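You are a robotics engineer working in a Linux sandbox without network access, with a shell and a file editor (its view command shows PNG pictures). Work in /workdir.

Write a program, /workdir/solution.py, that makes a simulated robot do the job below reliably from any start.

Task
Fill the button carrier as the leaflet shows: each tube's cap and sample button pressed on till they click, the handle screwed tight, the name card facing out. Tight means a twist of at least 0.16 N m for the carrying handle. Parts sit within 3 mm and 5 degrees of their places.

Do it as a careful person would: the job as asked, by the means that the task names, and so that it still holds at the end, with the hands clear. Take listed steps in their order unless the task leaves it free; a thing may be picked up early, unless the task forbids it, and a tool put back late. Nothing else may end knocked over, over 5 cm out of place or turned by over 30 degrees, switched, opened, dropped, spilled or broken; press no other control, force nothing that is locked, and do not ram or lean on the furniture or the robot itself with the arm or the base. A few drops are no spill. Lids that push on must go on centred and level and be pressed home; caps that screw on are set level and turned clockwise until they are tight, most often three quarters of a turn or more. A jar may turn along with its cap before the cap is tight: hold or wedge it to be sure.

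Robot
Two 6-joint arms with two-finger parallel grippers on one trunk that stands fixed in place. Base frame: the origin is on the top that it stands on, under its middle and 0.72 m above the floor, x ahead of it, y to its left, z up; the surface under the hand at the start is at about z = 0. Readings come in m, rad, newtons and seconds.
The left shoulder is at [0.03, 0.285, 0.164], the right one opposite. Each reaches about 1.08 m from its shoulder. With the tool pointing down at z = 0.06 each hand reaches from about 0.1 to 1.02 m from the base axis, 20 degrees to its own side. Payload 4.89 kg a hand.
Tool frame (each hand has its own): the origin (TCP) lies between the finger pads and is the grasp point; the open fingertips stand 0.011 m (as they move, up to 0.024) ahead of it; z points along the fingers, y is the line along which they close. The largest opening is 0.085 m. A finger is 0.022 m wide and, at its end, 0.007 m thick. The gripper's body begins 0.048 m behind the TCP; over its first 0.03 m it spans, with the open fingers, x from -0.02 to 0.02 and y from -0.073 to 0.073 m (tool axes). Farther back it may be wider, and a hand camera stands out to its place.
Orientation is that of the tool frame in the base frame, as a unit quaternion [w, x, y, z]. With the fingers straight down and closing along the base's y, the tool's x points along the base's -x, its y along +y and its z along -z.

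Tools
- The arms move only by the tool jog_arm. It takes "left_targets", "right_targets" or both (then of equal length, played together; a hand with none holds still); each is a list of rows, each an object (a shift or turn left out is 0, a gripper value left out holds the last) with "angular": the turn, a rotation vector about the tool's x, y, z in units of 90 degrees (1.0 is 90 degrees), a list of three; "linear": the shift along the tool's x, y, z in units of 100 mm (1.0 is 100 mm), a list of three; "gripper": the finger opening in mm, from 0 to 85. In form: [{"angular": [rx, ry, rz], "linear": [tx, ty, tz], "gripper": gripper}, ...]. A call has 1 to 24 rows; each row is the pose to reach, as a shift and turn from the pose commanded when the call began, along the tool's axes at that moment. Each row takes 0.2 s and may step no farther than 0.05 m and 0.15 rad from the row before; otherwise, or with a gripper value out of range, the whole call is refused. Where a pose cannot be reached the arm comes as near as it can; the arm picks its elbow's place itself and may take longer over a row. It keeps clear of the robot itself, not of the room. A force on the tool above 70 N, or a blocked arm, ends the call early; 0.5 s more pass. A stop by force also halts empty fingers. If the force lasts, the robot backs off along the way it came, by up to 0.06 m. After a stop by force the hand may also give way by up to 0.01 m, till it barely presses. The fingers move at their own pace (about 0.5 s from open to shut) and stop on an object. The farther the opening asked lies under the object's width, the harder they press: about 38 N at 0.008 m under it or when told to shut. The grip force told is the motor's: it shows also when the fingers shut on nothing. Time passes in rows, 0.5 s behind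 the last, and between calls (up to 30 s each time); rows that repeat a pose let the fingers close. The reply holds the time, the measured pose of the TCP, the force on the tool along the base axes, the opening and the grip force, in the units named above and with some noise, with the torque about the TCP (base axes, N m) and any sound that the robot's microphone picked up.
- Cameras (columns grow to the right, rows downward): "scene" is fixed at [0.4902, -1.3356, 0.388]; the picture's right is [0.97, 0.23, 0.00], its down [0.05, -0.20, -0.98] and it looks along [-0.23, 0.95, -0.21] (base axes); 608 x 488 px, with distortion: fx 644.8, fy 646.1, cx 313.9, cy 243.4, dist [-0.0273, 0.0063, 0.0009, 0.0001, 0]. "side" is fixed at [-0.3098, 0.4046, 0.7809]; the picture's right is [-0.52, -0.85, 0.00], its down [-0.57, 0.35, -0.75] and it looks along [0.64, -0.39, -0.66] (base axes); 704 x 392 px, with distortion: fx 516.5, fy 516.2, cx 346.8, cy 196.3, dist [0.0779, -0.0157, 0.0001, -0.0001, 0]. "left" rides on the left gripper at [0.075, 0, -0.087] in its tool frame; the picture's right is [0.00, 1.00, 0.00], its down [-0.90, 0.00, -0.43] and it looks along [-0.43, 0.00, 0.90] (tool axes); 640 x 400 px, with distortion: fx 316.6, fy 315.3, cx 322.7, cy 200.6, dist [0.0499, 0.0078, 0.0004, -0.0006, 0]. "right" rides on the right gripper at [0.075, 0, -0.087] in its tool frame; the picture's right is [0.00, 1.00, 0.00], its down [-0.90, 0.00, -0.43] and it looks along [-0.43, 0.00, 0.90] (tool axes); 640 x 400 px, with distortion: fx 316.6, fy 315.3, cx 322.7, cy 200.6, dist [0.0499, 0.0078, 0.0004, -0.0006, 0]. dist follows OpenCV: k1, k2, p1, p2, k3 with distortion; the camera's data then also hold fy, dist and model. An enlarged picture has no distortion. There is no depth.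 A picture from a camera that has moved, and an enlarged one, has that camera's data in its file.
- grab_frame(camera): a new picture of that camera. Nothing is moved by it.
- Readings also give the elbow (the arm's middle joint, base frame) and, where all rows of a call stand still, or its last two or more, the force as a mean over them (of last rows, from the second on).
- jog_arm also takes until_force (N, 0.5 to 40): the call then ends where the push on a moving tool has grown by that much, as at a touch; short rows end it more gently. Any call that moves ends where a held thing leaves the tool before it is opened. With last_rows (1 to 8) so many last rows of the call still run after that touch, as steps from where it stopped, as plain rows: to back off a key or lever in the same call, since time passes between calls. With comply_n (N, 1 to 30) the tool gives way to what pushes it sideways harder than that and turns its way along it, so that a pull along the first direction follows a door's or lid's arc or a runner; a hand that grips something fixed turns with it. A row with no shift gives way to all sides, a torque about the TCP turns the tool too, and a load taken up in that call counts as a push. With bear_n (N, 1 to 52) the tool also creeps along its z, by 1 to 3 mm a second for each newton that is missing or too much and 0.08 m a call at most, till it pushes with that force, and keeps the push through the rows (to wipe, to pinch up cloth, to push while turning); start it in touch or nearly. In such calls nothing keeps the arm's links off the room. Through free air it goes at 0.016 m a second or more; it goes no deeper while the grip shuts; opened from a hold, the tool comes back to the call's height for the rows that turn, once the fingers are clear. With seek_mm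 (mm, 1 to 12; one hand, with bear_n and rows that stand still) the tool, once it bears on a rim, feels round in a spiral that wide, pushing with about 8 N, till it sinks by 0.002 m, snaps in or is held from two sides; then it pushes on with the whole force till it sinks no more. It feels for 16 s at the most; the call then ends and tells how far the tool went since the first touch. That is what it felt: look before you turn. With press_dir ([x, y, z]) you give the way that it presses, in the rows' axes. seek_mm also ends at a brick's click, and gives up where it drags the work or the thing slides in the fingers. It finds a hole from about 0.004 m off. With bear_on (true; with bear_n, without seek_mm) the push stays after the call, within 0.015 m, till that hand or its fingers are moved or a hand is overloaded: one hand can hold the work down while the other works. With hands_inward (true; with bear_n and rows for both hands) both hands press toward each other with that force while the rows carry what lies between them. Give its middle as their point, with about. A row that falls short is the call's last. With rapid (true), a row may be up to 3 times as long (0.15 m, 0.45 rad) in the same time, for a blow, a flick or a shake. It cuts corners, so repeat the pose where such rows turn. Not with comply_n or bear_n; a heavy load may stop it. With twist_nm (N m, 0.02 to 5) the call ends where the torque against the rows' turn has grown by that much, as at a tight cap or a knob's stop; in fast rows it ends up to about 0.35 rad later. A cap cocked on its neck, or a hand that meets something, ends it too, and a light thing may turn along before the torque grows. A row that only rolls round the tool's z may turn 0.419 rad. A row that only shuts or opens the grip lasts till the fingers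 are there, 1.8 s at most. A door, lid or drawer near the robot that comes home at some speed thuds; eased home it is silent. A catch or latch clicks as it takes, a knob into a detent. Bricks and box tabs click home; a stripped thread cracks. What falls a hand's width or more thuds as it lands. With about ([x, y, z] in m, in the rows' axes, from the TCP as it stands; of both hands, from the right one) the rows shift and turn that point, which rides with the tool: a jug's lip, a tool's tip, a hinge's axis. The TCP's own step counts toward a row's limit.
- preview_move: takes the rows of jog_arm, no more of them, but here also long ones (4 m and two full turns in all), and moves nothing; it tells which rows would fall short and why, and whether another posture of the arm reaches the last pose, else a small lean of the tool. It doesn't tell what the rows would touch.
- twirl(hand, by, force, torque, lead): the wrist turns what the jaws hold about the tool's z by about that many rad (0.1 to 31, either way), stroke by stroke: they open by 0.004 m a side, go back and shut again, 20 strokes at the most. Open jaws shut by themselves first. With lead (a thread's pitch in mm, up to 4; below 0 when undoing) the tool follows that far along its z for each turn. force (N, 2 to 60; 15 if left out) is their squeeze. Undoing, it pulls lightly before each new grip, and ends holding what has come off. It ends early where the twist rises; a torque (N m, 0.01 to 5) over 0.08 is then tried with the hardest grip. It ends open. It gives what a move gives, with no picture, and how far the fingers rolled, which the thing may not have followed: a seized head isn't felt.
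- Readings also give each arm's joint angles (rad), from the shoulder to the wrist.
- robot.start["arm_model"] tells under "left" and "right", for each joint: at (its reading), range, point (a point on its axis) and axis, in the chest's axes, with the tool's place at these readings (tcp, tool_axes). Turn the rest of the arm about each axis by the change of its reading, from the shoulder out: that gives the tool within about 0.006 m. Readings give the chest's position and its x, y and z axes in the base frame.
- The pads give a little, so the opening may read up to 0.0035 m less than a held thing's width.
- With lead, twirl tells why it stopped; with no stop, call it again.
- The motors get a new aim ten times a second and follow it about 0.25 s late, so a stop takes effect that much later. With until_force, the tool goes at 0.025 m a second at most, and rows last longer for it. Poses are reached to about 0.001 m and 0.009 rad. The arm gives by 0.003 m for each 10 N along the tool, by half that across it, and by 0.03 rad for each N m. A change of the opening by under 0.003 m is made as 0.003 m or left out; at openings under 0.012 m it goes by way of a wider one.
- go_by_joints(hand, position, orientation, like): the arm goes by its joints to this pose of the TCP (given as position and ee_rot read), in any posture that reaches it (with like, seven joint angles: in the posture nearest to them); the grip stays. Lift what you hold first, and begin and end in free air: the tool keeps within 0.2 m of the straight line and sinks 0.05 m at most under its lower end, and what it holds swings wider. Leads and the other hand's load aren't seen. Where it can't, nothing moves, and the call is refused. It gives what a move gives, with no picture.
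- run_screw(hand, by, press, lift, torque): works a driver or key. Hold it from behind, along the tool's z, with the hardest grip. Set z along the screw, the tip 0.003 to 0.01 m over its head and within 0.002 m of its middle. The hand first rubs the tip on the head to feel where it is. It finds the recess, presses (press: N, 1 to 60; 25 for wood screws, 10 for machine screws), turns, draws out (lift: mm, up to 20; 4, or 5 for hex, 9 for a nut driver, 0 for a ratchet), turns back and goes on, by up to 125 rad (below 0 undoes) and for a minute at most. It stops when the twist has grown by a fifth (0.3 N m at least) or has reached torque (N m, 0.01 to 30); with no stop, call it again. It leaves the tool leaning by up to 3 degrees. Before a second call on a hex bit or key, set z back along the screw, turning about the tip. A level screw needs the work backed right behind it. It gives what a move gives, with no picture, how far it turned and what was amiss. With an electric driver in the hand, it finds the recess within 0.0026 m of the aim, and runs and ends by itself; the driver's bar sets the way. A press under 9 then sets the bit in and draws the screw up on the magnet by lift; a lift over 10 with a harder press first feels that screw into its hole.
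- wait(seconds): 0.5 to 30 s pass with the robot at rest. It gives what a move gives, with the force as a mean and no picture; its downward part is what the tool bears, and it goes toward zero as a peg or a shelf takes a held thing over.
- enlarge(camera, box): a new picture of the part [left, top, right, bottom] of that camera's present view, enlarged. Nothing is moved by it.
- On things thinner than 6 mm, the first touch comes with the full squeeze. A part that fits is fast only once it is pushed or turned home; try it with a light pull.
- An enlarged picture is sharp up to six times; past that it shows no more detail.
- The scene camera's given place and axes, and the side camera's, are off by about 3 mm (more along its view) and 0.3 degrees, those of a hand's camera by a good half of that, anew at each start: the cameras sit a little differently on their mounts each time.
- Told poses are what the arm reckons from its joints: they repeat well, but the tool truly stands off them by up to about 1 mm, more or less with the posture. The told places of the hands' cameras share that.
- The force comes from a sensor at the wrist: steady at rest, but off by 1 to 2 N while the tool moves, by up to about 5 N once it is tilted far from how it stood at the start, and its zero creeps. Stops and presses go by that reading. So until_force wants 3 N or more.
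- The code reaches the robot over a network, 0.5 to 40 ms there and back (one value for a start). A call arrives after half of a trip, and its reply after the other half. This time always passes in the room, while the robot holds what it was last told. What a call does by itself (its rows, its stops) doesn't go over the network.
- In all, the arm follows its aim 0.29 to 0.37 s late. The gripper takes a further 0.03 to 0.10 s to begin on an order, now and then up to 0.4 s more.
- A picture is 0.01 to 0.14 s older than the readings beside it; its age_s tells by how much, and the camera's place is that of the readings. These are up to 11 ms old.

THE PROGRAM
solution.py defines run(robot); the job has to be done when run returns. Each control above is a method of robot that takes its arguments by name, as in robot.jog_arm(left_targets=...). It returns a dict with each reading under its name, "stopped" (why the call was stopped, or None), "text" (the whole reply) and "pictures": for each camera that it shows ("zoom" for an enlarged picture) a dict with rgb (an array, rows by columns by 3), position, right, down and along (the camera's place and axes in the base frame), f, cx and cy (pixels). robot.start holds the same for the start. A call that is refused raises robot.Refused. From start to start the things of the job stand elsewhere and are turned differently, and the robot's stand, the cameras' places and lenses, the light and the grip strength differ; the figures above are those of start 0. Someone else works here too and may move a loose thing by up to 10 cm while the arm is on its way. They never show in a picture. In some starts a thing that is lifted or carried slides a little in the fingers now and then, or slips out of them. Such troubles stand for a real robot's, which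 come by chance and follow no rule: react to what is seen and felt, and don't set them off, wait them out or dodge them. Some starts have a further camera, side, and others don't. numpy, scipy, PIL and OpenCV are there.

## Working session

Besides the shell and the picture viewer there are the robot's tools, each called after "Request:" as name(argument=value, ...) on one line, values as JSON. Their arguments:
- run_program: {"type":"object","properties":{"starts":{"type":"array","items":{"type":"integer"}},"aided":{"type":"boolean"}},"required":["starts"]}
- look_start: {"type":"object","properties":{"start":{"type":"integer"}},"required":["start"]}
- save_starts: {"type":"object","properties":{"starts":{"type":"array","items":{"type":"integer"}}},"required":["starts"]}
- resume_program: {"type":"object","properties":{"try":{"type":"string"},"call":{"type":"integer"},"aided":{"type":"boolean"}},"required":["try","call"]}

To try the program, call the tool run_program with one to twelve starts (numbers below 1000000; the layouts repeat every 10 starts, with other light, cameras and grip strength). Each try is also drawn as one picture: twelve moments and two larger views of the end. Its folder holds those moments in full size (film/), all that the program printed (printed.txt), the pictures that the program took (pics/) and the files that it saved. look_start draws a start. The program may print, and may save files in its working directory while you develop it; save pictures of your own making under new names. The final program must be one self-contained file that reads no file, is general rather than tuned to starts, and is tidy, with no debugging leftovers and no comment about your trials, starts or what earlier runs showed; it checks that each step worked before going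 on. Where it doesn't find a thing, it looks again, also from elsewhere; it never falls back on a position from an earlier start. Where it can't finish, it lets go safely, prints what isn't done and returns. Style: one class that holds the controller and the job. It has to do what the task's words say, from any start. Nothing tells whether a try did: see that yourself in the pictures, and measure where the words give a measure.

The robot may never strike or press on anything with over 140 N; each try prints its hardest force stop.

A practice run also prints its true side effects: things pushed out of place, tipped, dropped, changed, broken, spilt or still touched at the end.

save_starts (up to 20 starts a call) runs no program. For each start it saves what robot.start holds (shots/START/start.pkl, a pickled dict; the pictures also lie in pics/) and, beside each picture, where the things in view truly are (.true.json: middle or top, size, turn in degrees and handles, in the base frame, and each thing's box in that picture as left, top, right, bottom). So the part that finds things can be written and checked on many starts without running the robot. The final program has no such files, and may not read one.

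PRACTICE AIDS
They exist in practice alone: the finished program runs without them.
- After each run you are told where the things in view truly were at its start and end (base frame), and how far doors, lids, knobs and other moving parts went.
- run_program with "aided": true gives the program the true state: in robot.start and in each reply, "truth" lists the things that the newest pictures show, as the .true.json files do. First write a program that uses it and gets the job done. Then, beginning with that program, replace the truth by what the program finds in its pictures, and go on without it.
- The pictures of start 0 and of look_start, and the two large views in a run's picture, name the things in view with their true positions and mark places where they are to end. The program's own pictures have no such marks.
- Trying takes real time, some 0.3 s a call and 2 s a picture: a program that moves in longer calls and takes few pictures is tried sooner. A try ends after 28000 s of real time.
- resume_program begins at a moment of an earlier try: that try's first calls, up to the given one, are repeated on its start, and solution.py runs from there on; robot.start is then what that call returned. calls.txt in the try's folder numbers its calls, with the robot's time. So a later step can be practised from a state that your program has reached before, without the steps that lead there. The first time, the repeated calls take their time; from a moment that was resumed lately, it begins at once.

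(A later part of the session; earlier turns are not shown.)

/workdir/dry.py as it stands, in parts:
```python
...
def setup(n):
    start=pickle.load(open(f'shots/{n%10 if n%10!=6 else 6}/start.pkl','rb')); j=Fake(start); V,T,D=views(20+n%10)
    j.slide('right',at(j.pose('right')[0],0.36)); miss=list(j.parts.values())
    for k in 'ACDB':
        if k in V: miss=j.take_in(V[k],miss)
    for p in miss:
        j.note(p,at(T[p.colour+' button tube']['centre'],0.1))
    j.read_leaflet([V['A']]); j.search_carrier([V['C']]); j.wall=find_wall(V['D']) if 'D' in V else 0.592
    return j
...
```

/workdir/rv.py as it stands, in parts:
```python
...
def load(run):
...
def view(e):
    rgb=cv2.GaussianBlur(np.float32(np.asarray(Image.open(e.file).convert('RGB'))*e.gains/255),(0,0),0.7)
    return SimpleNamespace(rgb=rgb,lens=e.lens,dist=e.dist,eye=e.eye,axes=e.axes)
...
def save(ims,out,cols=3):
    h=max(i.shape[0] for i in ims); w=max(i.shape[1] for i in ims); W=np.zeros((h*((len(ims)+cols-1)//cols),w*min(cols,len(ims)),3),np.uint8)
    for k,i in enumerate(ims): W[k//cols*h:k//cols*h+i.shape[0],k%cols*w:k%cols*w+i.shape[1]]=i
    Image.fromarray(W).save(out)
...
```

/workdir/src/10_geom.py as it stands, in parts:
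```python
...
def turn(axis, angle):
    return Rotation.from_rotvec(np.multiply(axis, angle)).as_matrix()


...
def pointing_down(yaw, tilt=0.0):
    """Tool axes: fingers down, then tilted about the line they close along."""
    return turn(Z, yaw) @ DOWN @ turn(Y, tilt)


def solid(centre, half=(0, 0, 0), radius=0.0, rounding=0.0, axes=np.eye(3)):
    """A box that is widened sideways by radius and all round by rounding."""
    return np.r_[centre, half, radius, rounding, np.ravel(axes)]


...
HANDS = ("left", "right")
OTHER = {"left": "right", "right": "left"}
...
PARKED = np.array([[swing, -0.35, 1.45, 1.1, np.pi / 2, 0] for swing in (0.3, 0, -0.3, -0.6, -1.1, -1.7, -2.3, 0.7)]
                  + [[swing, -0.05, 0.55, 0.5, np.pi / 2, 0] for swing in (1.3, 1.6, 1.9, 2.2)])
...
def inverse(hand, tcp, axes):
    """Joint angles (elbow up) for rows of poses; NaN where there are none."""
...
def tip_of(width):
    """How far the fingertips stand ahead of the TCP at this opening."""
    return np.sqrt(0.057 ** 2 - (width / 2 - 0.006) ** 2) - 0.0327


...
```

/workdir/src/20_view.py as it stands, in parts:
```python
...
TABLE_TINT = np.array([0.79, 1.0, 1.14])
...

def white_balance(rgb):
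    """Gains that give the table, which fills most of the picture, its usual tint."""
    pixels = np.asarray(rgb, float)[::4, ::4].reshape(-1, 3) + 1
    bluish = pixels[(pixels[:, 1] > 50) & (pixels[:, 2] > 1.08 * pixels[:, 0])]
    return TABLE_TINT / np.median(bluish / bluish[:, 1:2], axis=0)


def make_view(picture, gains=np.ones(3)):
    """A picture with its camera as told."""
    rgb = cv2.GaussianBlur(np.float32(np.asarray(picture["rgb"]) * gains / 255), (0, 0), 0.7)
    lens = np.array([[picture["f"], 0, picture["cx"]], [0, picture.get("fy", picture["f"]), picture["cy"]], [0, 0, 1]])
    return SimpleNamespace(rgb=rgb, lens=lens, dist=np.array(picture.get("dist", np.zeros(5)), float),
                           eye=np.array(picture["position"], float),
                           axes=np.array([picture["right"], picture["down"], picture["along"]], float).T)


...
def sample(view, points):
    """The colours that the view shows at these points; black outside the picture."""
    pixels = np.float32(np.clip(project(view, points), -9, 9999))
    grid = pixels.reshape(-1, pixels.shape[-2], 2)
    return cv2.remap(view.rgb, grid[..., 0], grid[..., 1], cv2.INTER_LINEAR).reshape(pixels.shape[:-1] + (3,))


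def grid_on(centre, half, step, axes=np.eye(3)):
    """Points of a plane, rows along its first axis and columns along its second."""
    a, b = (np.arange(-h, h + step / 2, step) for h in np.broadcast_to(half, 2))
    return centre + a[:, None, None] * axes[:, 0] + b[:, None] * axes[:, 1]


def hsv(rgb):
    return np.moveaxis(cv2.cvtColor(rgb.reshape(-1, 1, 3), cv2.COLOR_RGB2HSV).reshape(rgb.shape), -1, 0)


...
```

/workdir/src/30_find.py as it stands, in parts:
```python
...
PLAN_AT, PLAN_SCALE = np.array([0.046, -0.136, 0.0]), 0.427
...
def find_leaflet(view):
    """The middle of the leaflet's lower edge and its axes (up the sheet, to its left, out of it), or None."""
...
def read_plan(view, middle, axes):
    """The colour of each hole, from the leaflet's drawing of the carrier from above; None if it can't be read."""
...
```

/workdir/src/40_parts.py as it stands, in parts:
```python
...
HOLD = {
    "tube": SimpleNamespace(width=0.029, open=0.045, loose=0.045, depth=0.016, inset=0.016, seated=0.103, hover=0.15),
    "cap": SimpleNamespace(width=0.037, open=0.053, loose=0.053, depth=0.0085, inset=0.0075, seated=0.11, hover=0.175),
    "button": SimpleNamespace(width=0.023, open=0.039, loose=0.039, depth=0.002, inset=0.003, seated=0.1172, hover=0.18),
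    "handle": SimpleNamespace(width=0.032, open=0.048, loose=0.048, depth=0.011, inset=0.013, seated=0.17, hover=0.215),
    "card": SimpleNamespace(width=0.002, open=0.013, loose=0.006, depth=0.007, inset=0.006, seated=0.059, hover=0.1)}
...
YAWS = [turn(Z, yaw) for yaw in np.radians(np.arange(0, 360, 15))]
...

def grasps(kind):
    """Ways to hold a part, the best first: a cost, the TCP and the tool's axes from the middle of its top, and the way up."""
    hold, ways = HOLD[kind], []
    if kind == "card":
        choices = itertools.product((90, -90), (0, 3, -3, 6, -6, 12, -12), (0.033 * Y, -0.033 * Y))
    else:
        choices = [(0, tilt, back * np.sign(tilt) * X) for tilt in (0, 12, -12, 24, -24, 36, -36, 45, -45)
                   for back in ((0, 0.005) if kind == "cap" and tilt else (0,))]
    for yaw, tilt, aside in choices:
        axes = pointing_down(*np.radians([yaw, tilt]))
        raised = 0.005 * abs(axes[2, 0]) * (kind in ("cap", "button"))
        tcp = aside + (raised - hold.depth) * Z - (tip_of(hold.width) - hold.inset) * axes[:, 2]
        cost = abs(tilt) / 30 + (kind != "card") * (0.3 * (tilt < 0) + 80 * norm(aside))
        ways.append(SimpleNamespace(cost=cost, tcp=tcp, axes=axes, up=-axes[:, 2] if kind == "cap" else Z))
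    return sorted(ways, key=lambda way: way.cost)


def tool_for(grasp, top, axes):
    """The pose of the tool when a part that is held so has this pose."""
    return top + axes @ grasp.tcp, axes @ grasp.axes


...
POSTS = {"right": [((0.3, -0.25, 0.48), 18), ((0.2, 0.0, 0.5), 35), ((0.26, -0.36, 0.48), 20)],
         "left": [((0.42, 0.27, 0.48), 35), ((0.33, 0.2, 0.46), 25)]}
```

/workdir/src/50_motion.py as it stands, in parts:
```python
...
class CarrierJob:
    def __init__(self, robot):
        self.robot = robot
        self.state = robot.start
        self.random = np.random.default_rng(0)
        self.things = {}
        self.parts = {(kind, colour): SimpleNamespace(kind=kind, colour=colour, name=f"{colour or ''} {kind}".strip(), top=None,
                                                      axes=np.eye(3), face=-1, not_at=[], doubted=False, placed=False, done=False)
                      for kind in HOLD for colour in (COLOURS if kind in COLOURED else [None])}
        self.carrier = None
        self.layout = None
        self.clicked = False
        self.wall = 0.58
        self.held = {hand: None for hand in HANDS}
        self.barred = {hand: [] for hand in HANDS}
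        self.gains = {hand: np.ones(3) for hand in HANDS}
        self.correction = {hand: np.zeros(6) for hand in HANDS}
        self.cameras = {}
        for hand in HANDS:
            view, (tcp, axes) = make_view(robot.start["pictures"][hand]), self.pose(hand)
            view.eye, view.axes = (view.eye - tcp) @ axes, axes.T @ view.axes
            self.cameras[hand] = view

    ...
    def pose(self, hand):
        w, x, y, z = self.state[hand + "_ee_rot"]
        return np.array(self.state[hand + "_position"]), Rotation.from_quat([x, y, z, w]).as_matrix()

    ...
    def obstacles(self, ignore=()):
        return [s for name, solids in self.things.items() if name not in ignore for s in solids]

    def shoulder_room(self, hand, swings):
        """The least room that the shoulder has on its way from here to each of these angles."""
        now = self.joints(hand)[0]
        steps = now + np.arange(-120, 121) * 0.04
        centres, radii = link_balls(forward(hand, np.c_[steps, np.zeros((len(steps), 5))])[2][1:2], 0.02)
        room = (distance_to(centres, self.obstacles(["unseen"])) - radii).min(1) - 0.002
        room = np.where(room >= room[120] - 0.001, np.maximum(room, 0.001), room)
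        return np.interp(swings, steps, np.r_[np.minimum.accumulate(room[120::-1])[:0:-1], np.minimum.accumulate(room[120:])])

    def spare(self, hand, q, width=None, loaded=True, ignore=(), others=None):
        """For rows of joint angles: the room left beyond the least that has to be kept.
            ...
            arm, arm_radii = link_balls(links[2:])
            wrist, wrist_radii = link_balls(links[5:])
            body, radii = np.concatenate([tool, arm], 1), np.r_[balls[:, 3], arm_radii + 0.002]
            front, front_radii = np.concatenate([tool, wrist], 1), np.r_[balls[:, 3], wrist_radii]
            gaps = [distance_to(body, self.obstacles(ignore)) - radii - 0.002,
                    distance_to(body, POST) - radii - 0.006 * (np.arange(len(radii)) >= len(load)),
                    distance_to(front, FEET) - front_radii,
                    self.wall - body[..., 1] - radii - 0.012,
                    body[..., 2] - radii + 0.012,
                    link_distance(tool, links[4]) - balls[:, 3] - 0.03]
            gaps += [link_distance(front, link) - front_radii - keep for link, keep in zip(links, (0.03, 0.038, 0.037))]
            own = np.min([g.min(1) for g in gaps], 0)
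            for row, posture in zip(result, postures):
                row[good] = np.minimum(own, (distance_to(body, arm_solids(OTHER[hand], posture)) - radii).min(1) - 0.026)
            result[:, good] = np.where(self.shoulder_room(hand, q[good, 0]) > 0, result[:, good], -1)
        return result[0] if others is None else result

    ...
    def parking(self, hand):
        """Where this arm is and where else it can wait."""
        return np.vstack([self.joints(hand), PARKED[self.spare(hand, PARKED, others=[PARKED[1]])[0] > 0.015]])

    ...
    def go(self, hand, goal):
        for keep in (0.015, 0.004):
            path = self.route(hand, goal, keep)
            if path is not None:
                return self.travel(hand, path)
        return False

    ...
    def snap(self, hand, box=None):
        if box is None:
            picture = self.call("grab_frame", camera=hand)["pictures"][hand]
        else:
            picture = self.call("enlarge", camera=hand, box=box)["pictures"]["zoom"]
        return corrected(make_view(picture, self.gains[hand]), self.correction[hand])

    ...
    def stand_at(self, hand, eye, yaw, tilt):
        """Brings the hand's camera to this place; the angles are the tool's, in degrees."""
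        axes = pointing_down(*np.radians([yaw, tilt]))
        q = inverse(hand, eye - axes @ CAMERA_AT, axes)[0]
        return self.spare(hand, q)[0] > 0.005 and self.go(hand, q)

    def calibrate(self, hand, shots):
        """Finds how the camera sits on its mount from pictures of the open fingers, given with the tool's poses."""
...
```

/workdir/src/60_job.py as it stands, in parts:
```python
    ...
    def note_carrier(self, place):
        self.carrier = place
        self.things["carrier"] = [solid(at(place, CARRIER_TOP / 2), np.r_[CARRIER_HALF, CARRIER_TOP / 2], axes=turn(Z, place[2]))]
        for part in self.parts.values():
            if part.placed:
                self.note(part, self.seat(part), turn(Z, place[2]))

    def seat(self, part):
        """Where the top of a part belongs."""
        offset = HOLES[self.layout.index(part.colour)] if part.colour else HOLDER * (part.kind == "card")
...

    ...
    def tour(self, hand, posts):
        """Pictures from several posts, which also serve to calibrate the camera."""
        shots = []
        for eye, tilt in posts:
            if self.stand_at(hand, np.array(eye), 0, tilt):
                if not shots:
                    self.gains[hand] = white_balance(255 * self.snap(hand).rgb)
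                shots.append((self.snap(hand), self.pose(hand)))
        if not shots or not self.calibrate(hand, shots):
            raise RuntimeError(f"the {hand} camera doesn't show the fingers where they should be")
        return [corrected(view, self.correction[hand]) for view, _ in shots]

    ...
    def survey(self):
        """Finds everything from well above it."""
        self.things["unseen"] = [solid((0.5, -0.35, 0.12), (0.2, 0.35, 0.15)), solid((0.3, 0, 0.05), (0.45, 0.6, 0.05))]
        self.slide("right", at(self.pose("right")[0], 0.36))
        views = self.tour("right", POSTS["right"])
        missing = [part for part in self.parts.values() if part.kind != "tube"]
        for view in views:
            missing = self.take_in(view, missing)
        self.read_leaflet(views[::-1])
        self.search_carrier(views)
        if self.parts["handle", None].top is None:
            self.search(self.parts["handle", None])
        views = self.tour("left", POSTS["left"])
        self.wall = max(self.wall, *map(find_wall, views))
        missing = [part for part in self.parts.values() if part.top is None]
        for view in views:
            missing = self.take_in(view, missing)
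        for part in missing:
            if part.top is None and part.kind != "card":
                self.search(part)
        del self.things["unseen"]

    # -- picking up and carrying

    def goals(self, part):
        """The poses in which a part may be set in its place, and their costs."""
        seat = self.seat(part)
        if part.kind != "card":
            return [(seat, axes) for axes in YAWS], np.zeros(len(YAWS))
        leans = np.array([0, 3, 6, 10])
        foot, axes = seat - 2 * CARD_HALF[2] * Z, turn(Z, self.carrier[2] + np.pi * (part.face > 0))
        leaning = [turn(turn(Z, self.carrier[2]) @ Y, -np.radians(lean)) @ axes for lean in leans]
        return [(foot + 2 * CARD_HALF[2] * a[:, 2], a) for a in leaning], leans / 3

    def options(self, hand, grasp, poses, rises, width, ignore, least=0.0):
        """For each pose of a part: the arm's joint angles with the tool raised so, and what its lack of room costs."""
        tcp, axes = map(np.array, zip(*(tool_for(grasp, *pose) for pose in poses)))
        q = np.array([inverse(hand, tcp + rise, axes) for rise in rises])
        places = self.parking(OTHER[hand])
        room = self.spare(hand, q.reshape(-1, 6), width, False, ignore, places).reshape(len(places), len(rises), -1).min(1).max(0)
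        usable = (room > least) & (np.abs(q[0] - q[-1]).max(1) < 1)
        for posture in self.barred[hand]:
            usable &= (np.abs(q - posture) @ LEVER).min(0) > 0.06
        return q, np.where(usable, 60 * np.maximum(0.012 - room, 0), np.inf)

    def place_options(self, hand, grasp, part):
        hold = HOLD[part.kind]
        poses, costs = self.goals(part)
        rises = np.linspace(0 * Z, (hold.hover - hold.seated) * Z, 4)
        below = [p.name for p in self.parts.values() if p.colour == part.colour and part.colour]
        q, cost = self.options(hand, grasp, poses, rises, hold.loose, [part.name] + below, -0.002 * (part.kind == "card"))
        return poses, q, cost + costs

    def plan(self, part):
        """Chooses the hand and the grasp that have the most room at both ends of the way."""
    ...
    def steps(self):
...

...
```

```bash
cd /workdir && ls runs/022_start34 runs/022_start34/film; ls runs/022_start34/pics | wc -l; cat lib.py d8.py t7.py | head -60
```

```text
runs/022_start34:
calls.txt
ck_blue_button_296.pkl
ck_blue_cap_167.pkl
ck_blue_tube_56.pkl
ck_card_391.pkl
ck_handle_363.pkl
ck_orange_button_342.pkl
ck_orange_cap_213.pkl
ck_orange_tube_85.pkl
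ck_pink_button_235.pkl
ck_pink_cap_99.pkl
ck_pink_tube_13.pkl
ck_purple_button_321.pkl
ck_purple_cap_189.pkl
ck_purple_tube_71.pkl
ck_teal_button_276.pkl
ck_teal_cap_145.pkl
ck_teal_tube_42.pkl
ck_yellow_button_256.pkl
ck_yellow_cap_123.pkl
ck_yellow_tube_28.pkl
film
film.png
log.txt
pics
printed.txt
solution.py
views.pkl

runs/022_start34/film:
00_0s.png
01_43s.png
02_68s.png
03_109s.png
04_158s.png
05_199s.png
06_276s.png
07_346s.png
08_477s.png
09_713s.png
10_801s.png
11_895s.png
200
import glob
_src=''.join(open(f).read() for f in sorted(glob.glob('/workdir/src/*.py')))
exec(compile(_src,'all','exec'))
import pickle,glob,numpy as np
from PIL import Image, ImageDraw
def L(s,run='008'):
    return pickle.load(open(glob.glob(f'/workdir/runs/{run}_start{s}/**/data.pkl',recursive=True)[0],'rb'))
def sheet(items,out,cols=3,scale=1):
    ims=[]
    for t,a in items:
        im=Image.fromarray(np.asarray(a)).convert('RGB')
        if scale!=1: im=im.resize((int(im.width*scale),int(im.height*scale)),Image.LANCZOS)
        d=ImageDraw.Draw(im); d.rectangle([0,0,6*len(t)+4,11],fill=(0,0,0)); d.text((2,0),t,fill=(255,255,0)); ims.append(im)
    w=max(i.width for i in ims); h=max(i.height for i in ims); rows=(len(ims)+cols-1)//cols
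    W=Image.new('RGB',(w*min(cols,len(ims)),h*rows))
    for k,im in enumerate(ims): W.paste(im,((k%cols)*w,(k//cols)*h))
    W.save(out)
import json,cv2
def pic(path):
    d=json.load(open(path.replace('.png','.json'))); d['rgb']=np.array(Image.open(path).convert('RGB')); return d
def dots(im,uv,k=1,col=(255,0,0),r=1):
    for u in np.reshape(uv,(-1,2)):
        if np.all(np.abs(u)<5000): cv2.circle(im,tuple(int(round(x)) for x in (u+.5)*k-.5),r,col,-1)
    return im
def big(rgb,k): return cv2.resize(np.ascontiguousarray(rgb),None,fx=k,fy=k,interpolation=cv2.INTER_CUBIC)
from lib import *; from d8 import *
import time
np.set_printoptions(precision=1,suppress=True,linewidth=190)
def views(s):
    d=L(s); D=d['D']; g={h:white_balance(D[k]['pic']['rgb']) for h,k in (('right','C'),('left','D' if 'D' in D else 'calleft3'))}
    V={k:make_view(e['pic'],g[e['hand']]) for k,e in D.items()}
    for h in ('left','right'):
        K=[k for k,e in D.items() if e['hand']==h and (k in 'ABCD' or k in [f'cal{h}{i}' for i in range(3)])]
        y,q=fit_outlines(lambda y:[(corrected(V[k],np.r_[y,0,0,0]),finger_outline(*D[k]['pose'],0.085)) for k in K],np.zeros(3),black_edge,(0.005,0.002,0.0015))
        for k,e in D.items():
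            if e['hand']==h: V[k]=corrected(V[k],np.r_[y,0,0,0])
    return V,d['T'],D
if __name__=='__main__':
  for s in range(20,30):
    V,T,D=views(s); t=time.time()
    p=find_carrier(V['C'],np.array([0.2,0,0]),0.15); print(s,'carrier',None if p is None else p*[1e3,1e3,57.3],round(fit_carrier.last,2),round(time.time()-t,1))
    for kind,nm in (('cap','cap'),('button','sample button')):
        line=kind
        for c in COLOURS:
            line+=f' | {c[:2]}'
            for k in 'AC':
                F=find_round(V[k],kind,c,np.array([0.17,-0.28,ROUND[kind].top]),(0.19,0.25)); tr=T.get(f'{c} {nm}')
                line+=' '+k+':'
                for f in F:
                    f2=fit_round(V[k],kind,f)
                    line+=(f'{norm((f-tr["centre"])[:2])*1e3:.0f}' if tr else f'({f[0]*1e3:.0f},{f[1]*1e3:.0f})')+('' if f2 is not None else 'x')
                    line+=','
        print('  ',line)
    F=find_round(V['C'],'handle',None,np.array([0.1,0.2,0.148]),0.3); c=T['name card']; a=np.radians(c['yaw']); kn=c['centre']+0.115*np.array([np.cos(a),np.sin(a),0])
    print('   knob',[((f-kn)[:2]*1e3,fit_round(V['C'],'handle',f) is not None) for f in F])
    if 'D' in V:
        F=[fit_round(V['D'],'tube',f) for f in find_round(V['D'],'tube',None,np.array([0.3,0.25,0.1]),0.3)]
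        print('   tubes',[None if f is None else (list(COLOURS)[label_votes(V['D'],f).argmax()][:2],round(label_votes(V['D'],f).max(),1),round(norm((f-T[list(COLOURS)[label_votes(V['D'],f).argmax()]+' button tube']['centre'])[:2])*1e3)) for f in F])
    line='   close'
    for k in V:
```

View /workdir/start0/pics/000_side.png

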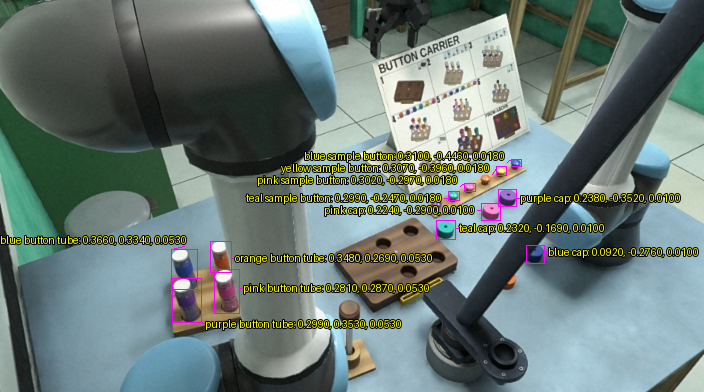

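View /workdir/runs/022_start34/film.png

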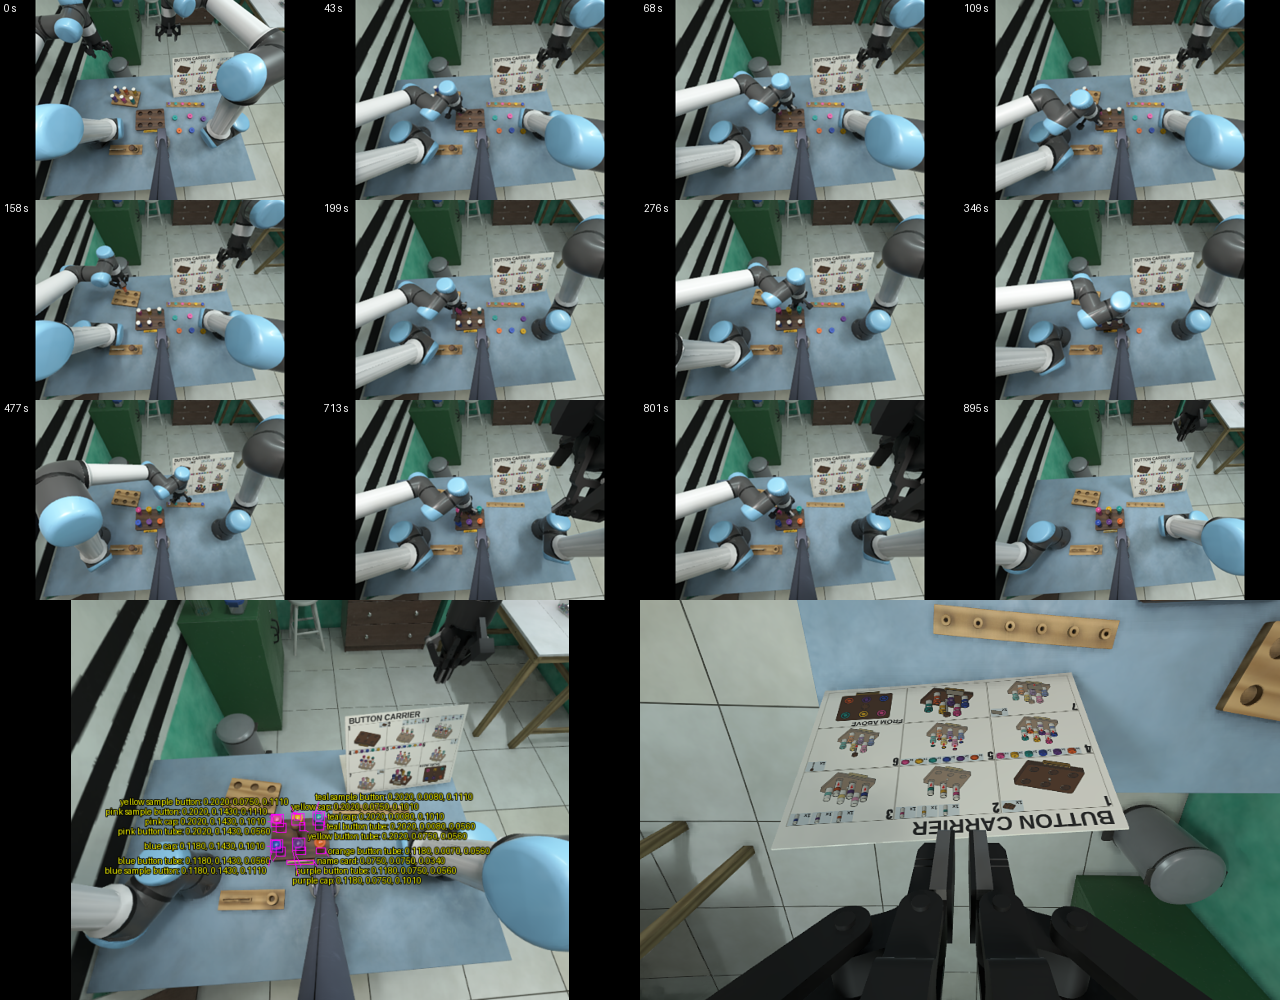

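```bash
cd /workdir && for s in 32 33 35; do echo == $s; cat runs/022_start$s/log.txt | cut -c1-200 | head; done; grep -n "FIT card" -A30 runs/022_start34/log.txt | cut -c1-220
```

```text
== 32
[13|8]   carrier (209.7 -27.3 -1.1)
[20|13]   search teal tube None
[20|13] END [pink tube purple tube blue tube teal tube yellow tube orange tube pink cap purple cap blue cap teal cap yellow cap orange cap pink button purple button blue button teal button yellow butt
[20|14] card {'name': 'name card', 'centre': [0.044, 0.242, 0.033], 'size': [0.084, 0.002, 0.05], 'yaw': -97.0, 'tilt': 0, 'foot_top_z': [0.008, 0.058]} 
== 33
[14|8]   carrier (210.3 -26.6 1.9)
[21|13]   search orange tube None
[21|13] END [pink tube purple tube blue tube teal tube yellow tube orange tube pink cap purple cap blue cap teal cap yellow cap orange cap pink button purple button blue button teal button yellow butt
[21|14] card {'name': 'name card', 'centre': [0.168, 0.355, 0.033], 'size': [0.084, 0.002, 0.05], 'yaw': -97.0, 'tilt': 0, 'foot_top_z': [0.008, 0.058]} 
== 35
[13|8] END [pink tube purple tube blue tube teal tube yellow tube orange tube pink cap purple cap blue cap teal cap yellow cap orange cap pink button purple button blue button teal button yellow butto
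[13|9] card {'name': 'name card', 'centre': [0.096, 0.234, 0.033], 'size': [0.084, 0.002, 0.05], 'yaw': -128.0, 'tilt': 0, 'foot_top_z': [0.008, 0.058]} 
239:[803|391] FIT card
240-[803|391]   plan right cost 1.244 tilt 0 (0.0 33.0 11.1) 1
241-[844|408]   TROUBLE the card can't be made out
242-[844|408]   search card (-25.5 258.0 58.0)
243-[847|410]   found (-25.5 280.5 58.0)
244-[847|410]   plan right cost 2.988 tilt -3 (-0.0 32.1 11.1) 1
245-[852|412]   card (0.7 0.4 0.0) -1 0 0.9839 [truth-exp (-0.2 0.1 0.0) tilt 0 yaw -93]
246-[852|412]   plan right cost 3.841 tilt -6 (-0.0 31.1 11.0) 0.9
247-[854|413]     fingers 13 13.2 0.1
248-[864|417]   spot (-1.6 1.3 0.0) [1] [truth-exp (1.4 -1.2 0.0) tilt 0 yaw -93]
249-[868|420]     fingers 0 2 25.8
250-[874|423]   hold 0.002 25.3 moved (0.0 0.0 0.0) dr 0.07776 [0.6167 3.027] [truth-exp (0.3 -1.0 -0.6) tilt 6 yaw -90]
251-[874|424]   seat (75.4 76.7 59.0) (-1.1 2.4 0.0) [0.2749 1.77]
252-[878|426]   lower 3.165 (0.8 0.1 3.2) (1.40 0.60 0.20) True
253-[880|427]     fingers 6 6 0.9
254-[888|431]   card (-2.0 -0.8 0.0) -1 0.09529 0.8226 [truth-exp (1.5 -0.9 0.0) tilt 5 yaw -90]
255-[895|433] END []
256-[895|434] card {'name': 'name card', 'centre': [0.075, 0.075, 0.034], 'size': [0.084, 0.002, 0.05], 'yaw': -90.0, 'tilt': 5, 'foot_top_z': [0.009, 0.059]} 
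```

```bash
cd /workdir && cat > t24.py <<'E'
from rv import *
S=load('022_start35')
ims=[]
for e in S[:6]:
    v=view(e); print(e.n,e.why,e.gains,e.box); ims.append(np.uint8(np.clip(v.rgb,0,1)*255))
save(ims,'v/a.png',2)
E
python3 t24.py
```

```text
3 tour [1. 1. 1.] None
4 tour [1.2 1.  1.3] None
6 tour [1.2 1.  1.3] None
8 tour [1.2 1.  1.3] None
```

View /workdir/v/a.png

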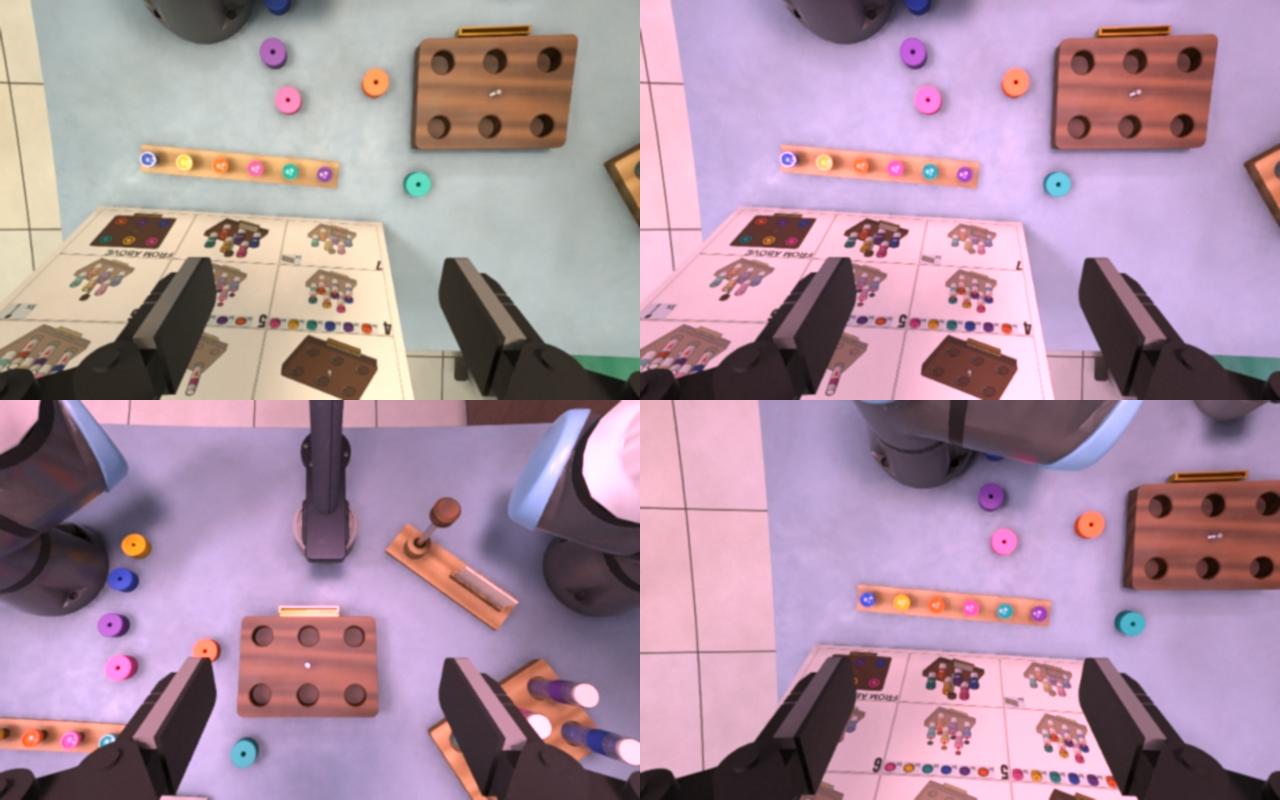

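```bash
cd /workdir && python3 - <<'E'
import re
p='src/20_view.py'; s=open(p).read()
a=s.index('def white_balance'); b=s.index('def make_view')
s=s[:a]+s[b:]
s=s.replace('''def hsv(rgb):''','''def white_balance(views):
    """Gains that give the table, which fills most of what lies before the robot, its usual tint."""
    rgb = np.vstack([sample(view, grid_on(0.2 * X, (0.2, 0.5), 0.005)).reshape(-1, 3) for view in views])
    tints = rgb[rgb[:, 1] > 0.2] / rgb[rgb[:, 1] > 0.2, 1:2]
    tint = np.median(tints, axis=0)
    for spread in (0.2, 0.12, 0.08):
        tint = np.median(tints[norm(tints - tint, axis=1) < spread], axis=0)
    return TABLE_TINT / tint


def hsv(rgb):''')
open(p,'w').write(s)
E
cat > t24.py <<'E'
from rv import *
np.set_printoptions(precision=2)
for r in ['016_start30']+[f'022_start{s}' for s in range(31,36)]:
    S=[e for e in load(r) if e.why=='tour']
    for h in ('right','left'):
        E=[e for e in S if e.hand==h]
        if not E: continue
        old=E[-1].gains
        for e in E: e.gains=np.ones(3)
        V=[view(e) for e in E[1:]]; g=white_balance(V); print(r,h,old,g,[white_balance([v]) for v in V])
        if h=='right':
            for v in V: v.rgb=np.float32(v.rgb*g)
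            for v in V:
                f=find_leaflet(v); print('    ',f and read_plan(v,f[0]+f[1]@PLAN_AT,f[1]))
            if r.endswith('35'): save([np.uint8(np.clip(v.rgb,0,1)*255) for v in V],'v/a.png',2)
E
python3 t24.py
```

```text
016_start30 right [0.94 1.   1.05] [0.93 1.   1.05] [array([0.93, 1.  , 1.05]), array([0.93, 1.  , 1.05]), array([0.93, 1.  , 1.05])]
     ['pink', 'yellow', 'teal', 'blue', 'purple', 'orange']
     None
     None
016_start30 left [0.96 1.   1.06] [0.95 1.   1.07] [array([0.95, 1.  , 1.07]), array([0.95, 1.  , 1.07])]
022_start31 right [0.93 1.   1.02] [0.92 1.   1.02] [array([0.92, 1.  , 1.02]), array([0.92, 1.  , 1.02]), array([0.92, 1.  , 1.02])]
     ['pink', 'yellow', 'teal', 'blue', 'purple', 'orange']
     None
     None
022_start31 left [0.93 1.   1.02] [0.92 1.   1.03] [array([0.93, 1.  , 1.03]), array([0.92, 1.  , 1.03])]
022_start32 right [0.98 1.   1.06] [0.97 1.   1.06] [array([0.97, 1.  , 1.06]), array([0.97, 1.  , 1.06]), array([0.97, 1.  , 1.06])]
     ['pink', 'yellow', 'teal', 'blue', 'purple', 'orange']
     None
     None
022_start32 left [0.95 1.   1.06] [0.94 1.   1.06] [array([0.94, 1.  , 1.06]), array([0.94, 1.  , 1.06])]
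022_start33 right [0.97 1.   1.05] [0.96 1.   1.05] [array([0.96, 1.  , 1.05]), array([0.96, 1.  , 1.04]), array([0.96, 1.  , 1.04])]
     ['pink', 'yellow', 'teal', 'blue', 'purple', 'orange']
     None
     ['pink', 'yellow', 'teal', 'blue', 'purple', 'orange']
022_start33 left [1.   1.   1.03] [1.   1.   1.02] [array([1.  , 1.  , 1.02]), array([0.99, 1.  , 1.03])]
022_start34 right [0.95 1.   1.06] [0.95 1.   1.06] [array([0.95, 1.  , 1.06]), array([0.95, 1.  , 1.06]), array([0.95, 1.  , 1.06])]
     ['pink', 'yellow', 'teal', 'blue', 'purple', 'orange']
     None
     ['pink', 'yellow', 'teal', 'blue', 'purple', 'orange']
022_start34 left [0.94 1.   1.07] [0.94 1.   1.07] [array([0.94, 1.  , 1.07]), array([0.93, 1.  , 1.07])]
022_start35 right [1.22 1.   1.3 ] [0.82 1.   1.16] [array([0.82, 1.  , 1.16]), array([0.82, 1.  , 1.16]), array([0.82, 1.  , 1.16])]
     ['pink', 'yellow', 'teal', 'blue', 'purple', 'orange']
     None
     None
```

View /workdir/v/a.png

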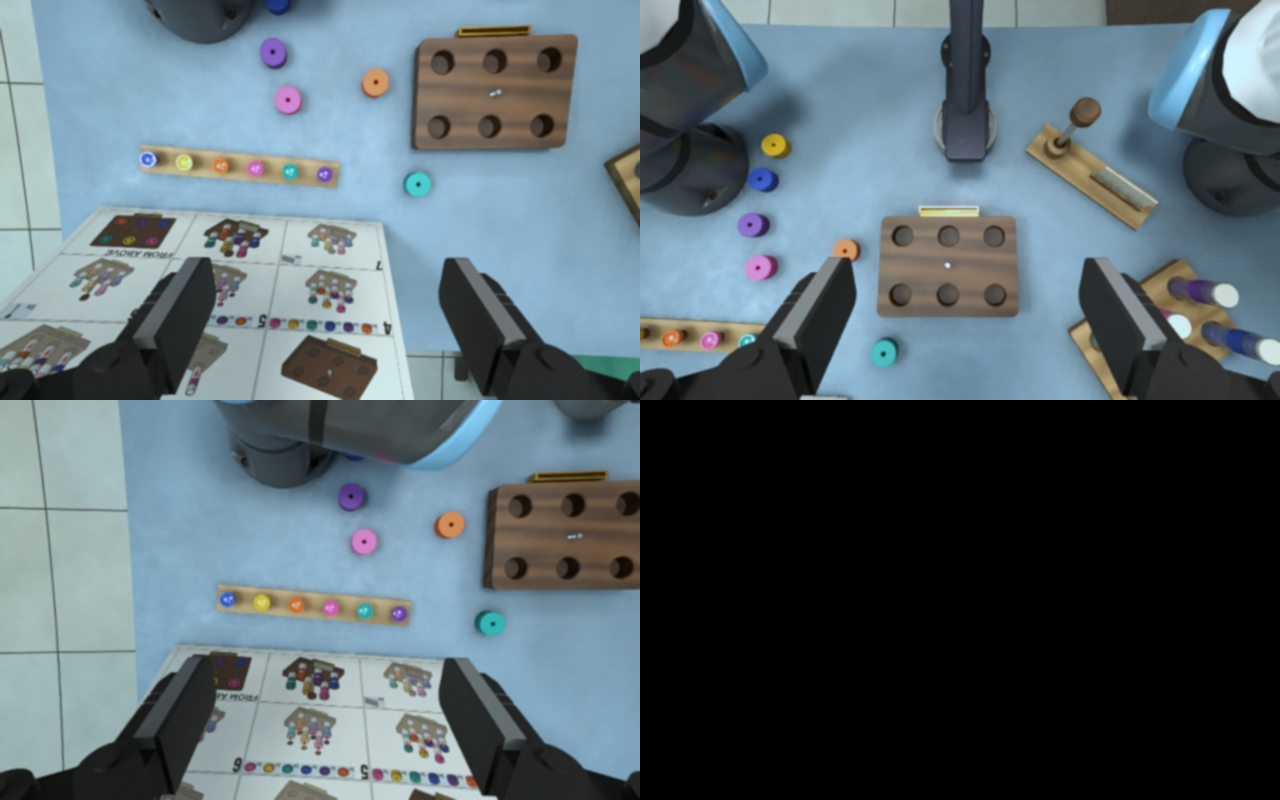

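```bash
cd /workdir && python3 - <<'E'
def sub(p,a,b,cnt=1):
    s=open(p).read(); assert a in s,(p,a); open(p,'w').write(s.replace(a,b) if cnt==0 else s.replace(a,b,cnt))
J='src/60_job.py'; M='src/50_motion.py'; P='src/40_parts.py'; V='src/20_view.py'
sub(M,'''        self.wall = 0.58
''','''        self.wall = 0.58
        self.floor = 0.17
''')
sub(M,'''                    body[..., 2] - radii + 0.012,
''','''                    front[..., 2] - front_radii - self.floor,
''')
sub(M,'self.obstacles(["unseen"])','self.obstacles(["leaflet"])')
sub(J,'''        shots = []
        for eye, tilt in posts:
            if self.stand_at(hand, np.array(eye), 0, tilt):
                if not shots:
                    self.gains[hand] = white_balance(255 * self.snap(hand).rgb)
                shots.append((self.snap(hand), self.pose(hand)))
        if not shots or not self.calibrate(hand, shots):
            raise RuntimeError(f"the {hand} camera doesn't show the fingers where they should be")
        return''','''        shots = [(self.snap(hand), self.pose(hand)) for eye, tilt in posts if self.stand_at(hand, np.array(eye), 0, tilt)]
        if not shots or not self.calibrate(hand, shots):
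            raise RuntimeError(f"the {hand} camera doesn't show the fingers where they should be")
        self.gains[hand] = white_balance([view for view, _ in shots])
        for view, _ in shots:
            view.rgb *= self.gains[hand]
        return''')
sub(J,'''        self.things["unseen"] = [solid((0.5, -0.35, 0.12), (0.2, 0.35, 0.15)), solid((0.3, 0, 0.05), (0.45, 0.6, 0.05))]
''','''        self.things["leaflet"] = [solid((0.52, -0.35, 0.12), (0.18, 0.35, 0.15))]
''')
sub(J,'''        del self.things["unseen"]
''','''        self.floor = -0.012
''')
sub(P,'[((0.42, 0.27, 0.48), 35), ((0.33, 0.2, 0.46), 25)]','[((0.54, 0.26, 0.45), 50), ((0.33, 0.2, 0.46), 25)]')
# card grasps
s=open(P).read(); a=s.index('def grasps'); b=s.index('def tool_for')
s=s[:a]+'''def grasps(kind):
    """Ways to hold a part, the best first: a cost, the TCP and the tool's axes from the middle of its top, and the way up."""
    hold, ways = HOLD[kind], []
    if kind == "card":
        # The card is held near an end, so that the gripper's knuckles pass between two caps.
        choices = [(yaw, tilt, (0.034 * end - 0.0008 * tilt * np.sign(yaw)) * Y)
                   for yaw, tilt, end in itertools.product((90, -90), (0, 3, -3, 6, -6, 9, -9, 12, -12), (1, -1))]
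        choices = [choice for choice in choices if norm(choice[2]) < 0.037]
    else:
        choices = [(0, tilt, back * np.sign(tilt) * X) for tilt in (0, 12, -12, 24, -24, 36, -36, 45, -45)
                   for back in ((0, 0.005) if kind == "cap" and tilt else (0,))]
    for yaw, tilt, aside in choices:
        axes = pointing_down(*np.radians([yaw, tilt]))
        raised = 0.005 * abs(axes[2, 0]) * (kind in ("cap", "button"))
        tcp = aside + (raised - hold.depth) * Z - (tip_of(hold.width) - hold.inset) * axes[:, 2]
        cost = abs(tilt) / 30 + (kind != "card") * (0.3 * (tilt < 0) + 80 * norm(aside))
        ways.append(SimpleNamespace(cost=cost, tcp=tcp, axes=axes, up=-axes[:, 2] if kind == "cap" else Z))
    return sorted(ways, key=lambda way: way.cost)


'''+s[b:]
open(P,'w').write(s)
s=open(J).read(); a=s.index('    def goals'); b=s.index('    def options')
s=s[:a]+'''    def goals(self, part):
        """The poses in which a part may be set in its place."""
        turns = [turn(Z, self.carrier[2] + np.pi * (part.face > 0))] if part.kind == "card" else YAWS
        return [(self.seat(part), axes) for axes in turns]

'''+s[b:]
open(J,'w').write(s)
sub(J,'poses, costs = self.goals(part)','poses = self.goals(part)')
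sub(J,'return poses, q, cost + costs','return poses, q, cost')
E
cat > t25.py <<'E'
from lib import *
for g in grasps('card')[:16]:
    p=g.tcp+g.axes[:,2]*(0.041-g.tcp[2])/g.axes[2,2]; print(round(g.cost,2),np.round(g.tcp*1e3,1),np.round(p*1e3,1))
E
python3 t25.py
```

```text
0.0 [ 0.  34.  11.1] [ 0. 34. 41.]
0.0 [ -0.  -34.   11.1] [ -0. -34.  41.]
0.0 [ 0.  34.  11.1] [ 0. 34. 41.]
0.0 [ -0.  -34.   11.1] [ -0. -34.  41.]
0.1 [ 0.  32.5 11.1] [ 0.  34.1 41. ]
0.1 [  0.  -35.5  11.1] [  0.  -33.9  41. ]
0.1 [-0.  35.5 11.1] [-0.  33.9 41. ]
0.1 [ -0.  -32.5  11.1] [ -0.  -34.1  41. ]
0.1 [ 0.  35.5 11.1] [ 0.  33.9 41. ]
0.1 [  0.  -32.5  11.1] [  0.  -34.1  41. ]
0.1 [-0.  32.5 11.1] [-0.  34.1 41. ]
0.1 [ -0.  -35.5  11.1] [ -0.  -33.9  41. ]
0.2 [ 0.  31.1 11. ] [ 0.  34.2 41. ]
0.2 [ -0.  -31.1  11. ] [ -0.  -34.2  41. ]
0.2 [  0.  -31.1  11. ] [  0.  -34.2  41. ]
0.2 [-0.  31.1 11. ] [-0.  34.2 41. ]
```

```bash
cd /workdir && sed -i "s/    j.read_leaflet(\[V\['A'\]\]);/    j.floor=-0.012; j.read_leaflet([V['A']]);/" dry.py && python3 - <<'E'
s=open('/workdir/t7.py').read()
s=s.replace("g={h:white_balance(D[k]['pic']['rgb'])","g={h:white_balance([make_view(D[k]['pic'])])")
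open('/workdir/t7.py','w').write(s)
E
cat > dryc.py <<'E'
from dry import *
for n in map(int,sys.argv[1:]):
    j=setup(n); 
    for p in j.steps()[:-1]:
        p.placed=True
    j.note_carrier(j.carrier); p=j.steps()[-1]
    for h in HANDS: j.go(h,PARKED[1])
    for face in (1,-1):
        p.face=face
        try:
            pl=j.plan(p); _,q,c=j.place_options(pl.hand,pl.grasp,p)
            print(n,face,pl.hand,round(pl.cost,2),'tilt',round(np.degrees(np.arcsin(pl.grasp.axes[2,0]))),np.round(pl.grasp.tcp*1e3,1),'place cost',c)
        except RuntimeError as e: print(n,face,e)
E
python3 dryc.py 0 1 2 3 4 5 6 7 8 9
```

```text
0 1 right 1.3 tilt 0 [ -0.  -34.   11.1] place cost [0.7]
0 -1 right 1.31 tilt 0 [ -0.  -34.   11.1] place cost [0.7]
1 1 right 1.34 tilt 0 [ -0.  -34.   11.1] place cost [0.7]
1 -1 right 1.33 tilt 0 [ -0.  -34.   11.1] place cost [0.7]
2 1 right 1.29 tilt 0 [ -0.  -34.   11.1] place cost [0.7]
2 -1 right 1.3 tilt 0 [ -0.  -34.   11.1] place cost [0.7]
3 1 right 1.91 tilt -6 [ -0.  -31.1  11. ] place cost [0.7]
3 -1 right 1.93 tilt 0 [ -0.  -34.   11.1] place cost [0.7]
4 1 right 1.25 tilt 0 [ -0.  -34.   11.1] place cost [0.7]
4 -1 no hand has room for the card
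5 1 right 1.27 tilt 0 [ -0.  -34.   11.1] place cost [0.7]
5 -1 right 1.26 tilt 0 [ 0.  34.  11.1] place cost [0.7]
6 1 right 1.28 tilt 0 [ -0.  -34.   11.1] place cost [0.7]
6 -1 right 1.28 tilt 0 [ -0.  -34.   11.1] place cost [0.7]
7 1 right 1.42 tilt 0 [ -0.  -34.   11.1] place cost [0.7]
7 -1 right 1.41 tilt 0 [ -0.  -34.   11.1] place cost [0.7]
8 1 right 1.28 tilt 0 [ -0.  -34.   11.1] place cost [0.7]
8 -1 right 1.31 tilt 0 [ 0.  34.  11.1] place cost [0.7]
9 1 right 1.38 tilt 0 [ -0.  -34.   11.1] place cost [0.7]
9 -1 right 1.36 tilt 0 [ -0.  -34.   11.1] place cost [0.7]
```

```bash
cd /workdir && cat > t26.py <<'E'
from dry import *
j=setup(4)
for p in j.steps()[:-1]: p.placed=True
j.note_carrier(j.carrier); p=j.steps()[-1]; p.face=-1
for h in HANDS: j.go(h,PARKED[1])
print(p.top,p.axes,j.carrier)
def room(hand,g,pose,rises,w):
    tcp,ax=tool_for(g,*pose); q=np.array([inverse(hand,tcp+r*Z,ax)[0] for r in rises]); pl=j.parking(OTHER[hand])
    return j.spare(hand,q,w,False,['card'],pl).min(1).max()*1e3
for g in grasps('card'):
    if g.tcp[1]<0: continue
    print('tilt',round(np.degrees(np.arcsin(g.axes[2,0]))),'camdir',np.round(g.axes[1,0]),'along',round(g.tcp[1]*1e3,1),[(h,round(room(h,g,(p.top,p.axes),(0,.02,.05),0.013),1),round(room(h,g,j.goals(p)[0],(0,.02,.04),0.006),1)) for h in HANDS])
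E
python3 t26.py
```

```text
[-0.   0.3  0.1] [[ 1.   0.1  0. ]
 [-0.1  1.   0. ]
 [ 0.   0.   1. ]] [0.2 0.1 0. ]
tilt 0 camdir -1.0 along 34.0 [('left', np.float64(-1000.0), np.float64(0.6)), ('right', np.float64(-3.9), np.float64(0.6))]
tilt 0 camdir 1.0 along 34.0 [('left', np.float64(-1000.0), np.float64(0.6)), ('right', np.float64(-1000.0), np.float64(0.6))]
tilt 3 camdir -1.0 along 32.5 [('left', np.float64(-1000.0), np.float64(0.1)), ('right', np.float64(-6.9), np.float64(0.1))]
tilt -3 camdir -1.0 along 35.5 [('left', np.float64(-1000.0), np.float64(0.1)), ('right', np.float64(-0.7), np.float64(0.1))]
tilt 3 camdir 1.0 along 35.5 [('left', np.float64(-1000.0), np.float64(0.1)), ('right', np.float64(-1000.0), np.float64(0.1))]
tilt -3 camdir 1.0 along 32.5 [('left', np.float64(-1000.0), np.float64(0.1)), ('right', np.float64(-1000.0), np.float64(0.1))]
tilt 6 camdir -1.0 along 31.1 [('left', np.float64(-1000.0), np.float64(-0.4)), ('right', np.float64(-10.7), np.float64(-0.4))]
tilt -6 camdir 1.0 along 31.1 [('left', np.float64(-1000.0), np.float64(-0.4)), ('right', np.float64(-1000.0), np.float64(-0.4))]
tilt 9 camdir -1.0 along 29.6 [('left', np.float64(-1000.0), np.float64(-1.1)), ('right', np.float64(-14.6), np.float64(-1.1))]
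tilt -9 camdir 1.0 along 29.6 [('left', np.float64(-1000.0), np.float64(-1.1)), ('right', np.float64(-1000.0), np.float64(-1.1))]
tilt 12 camdir -1.0 along 28.2 [('left', np.float64(-1000.0), np.float64(-2.4)), ('right', np.float64(-18.2), np.float64(-2.4))]
tilt -12 camdir 1.0 along 28.2 [('left', np.float64(-1000.0), np.float64(-2.4)), ('right', np.float64(-1000.0), np.float64(-2.4))]
```

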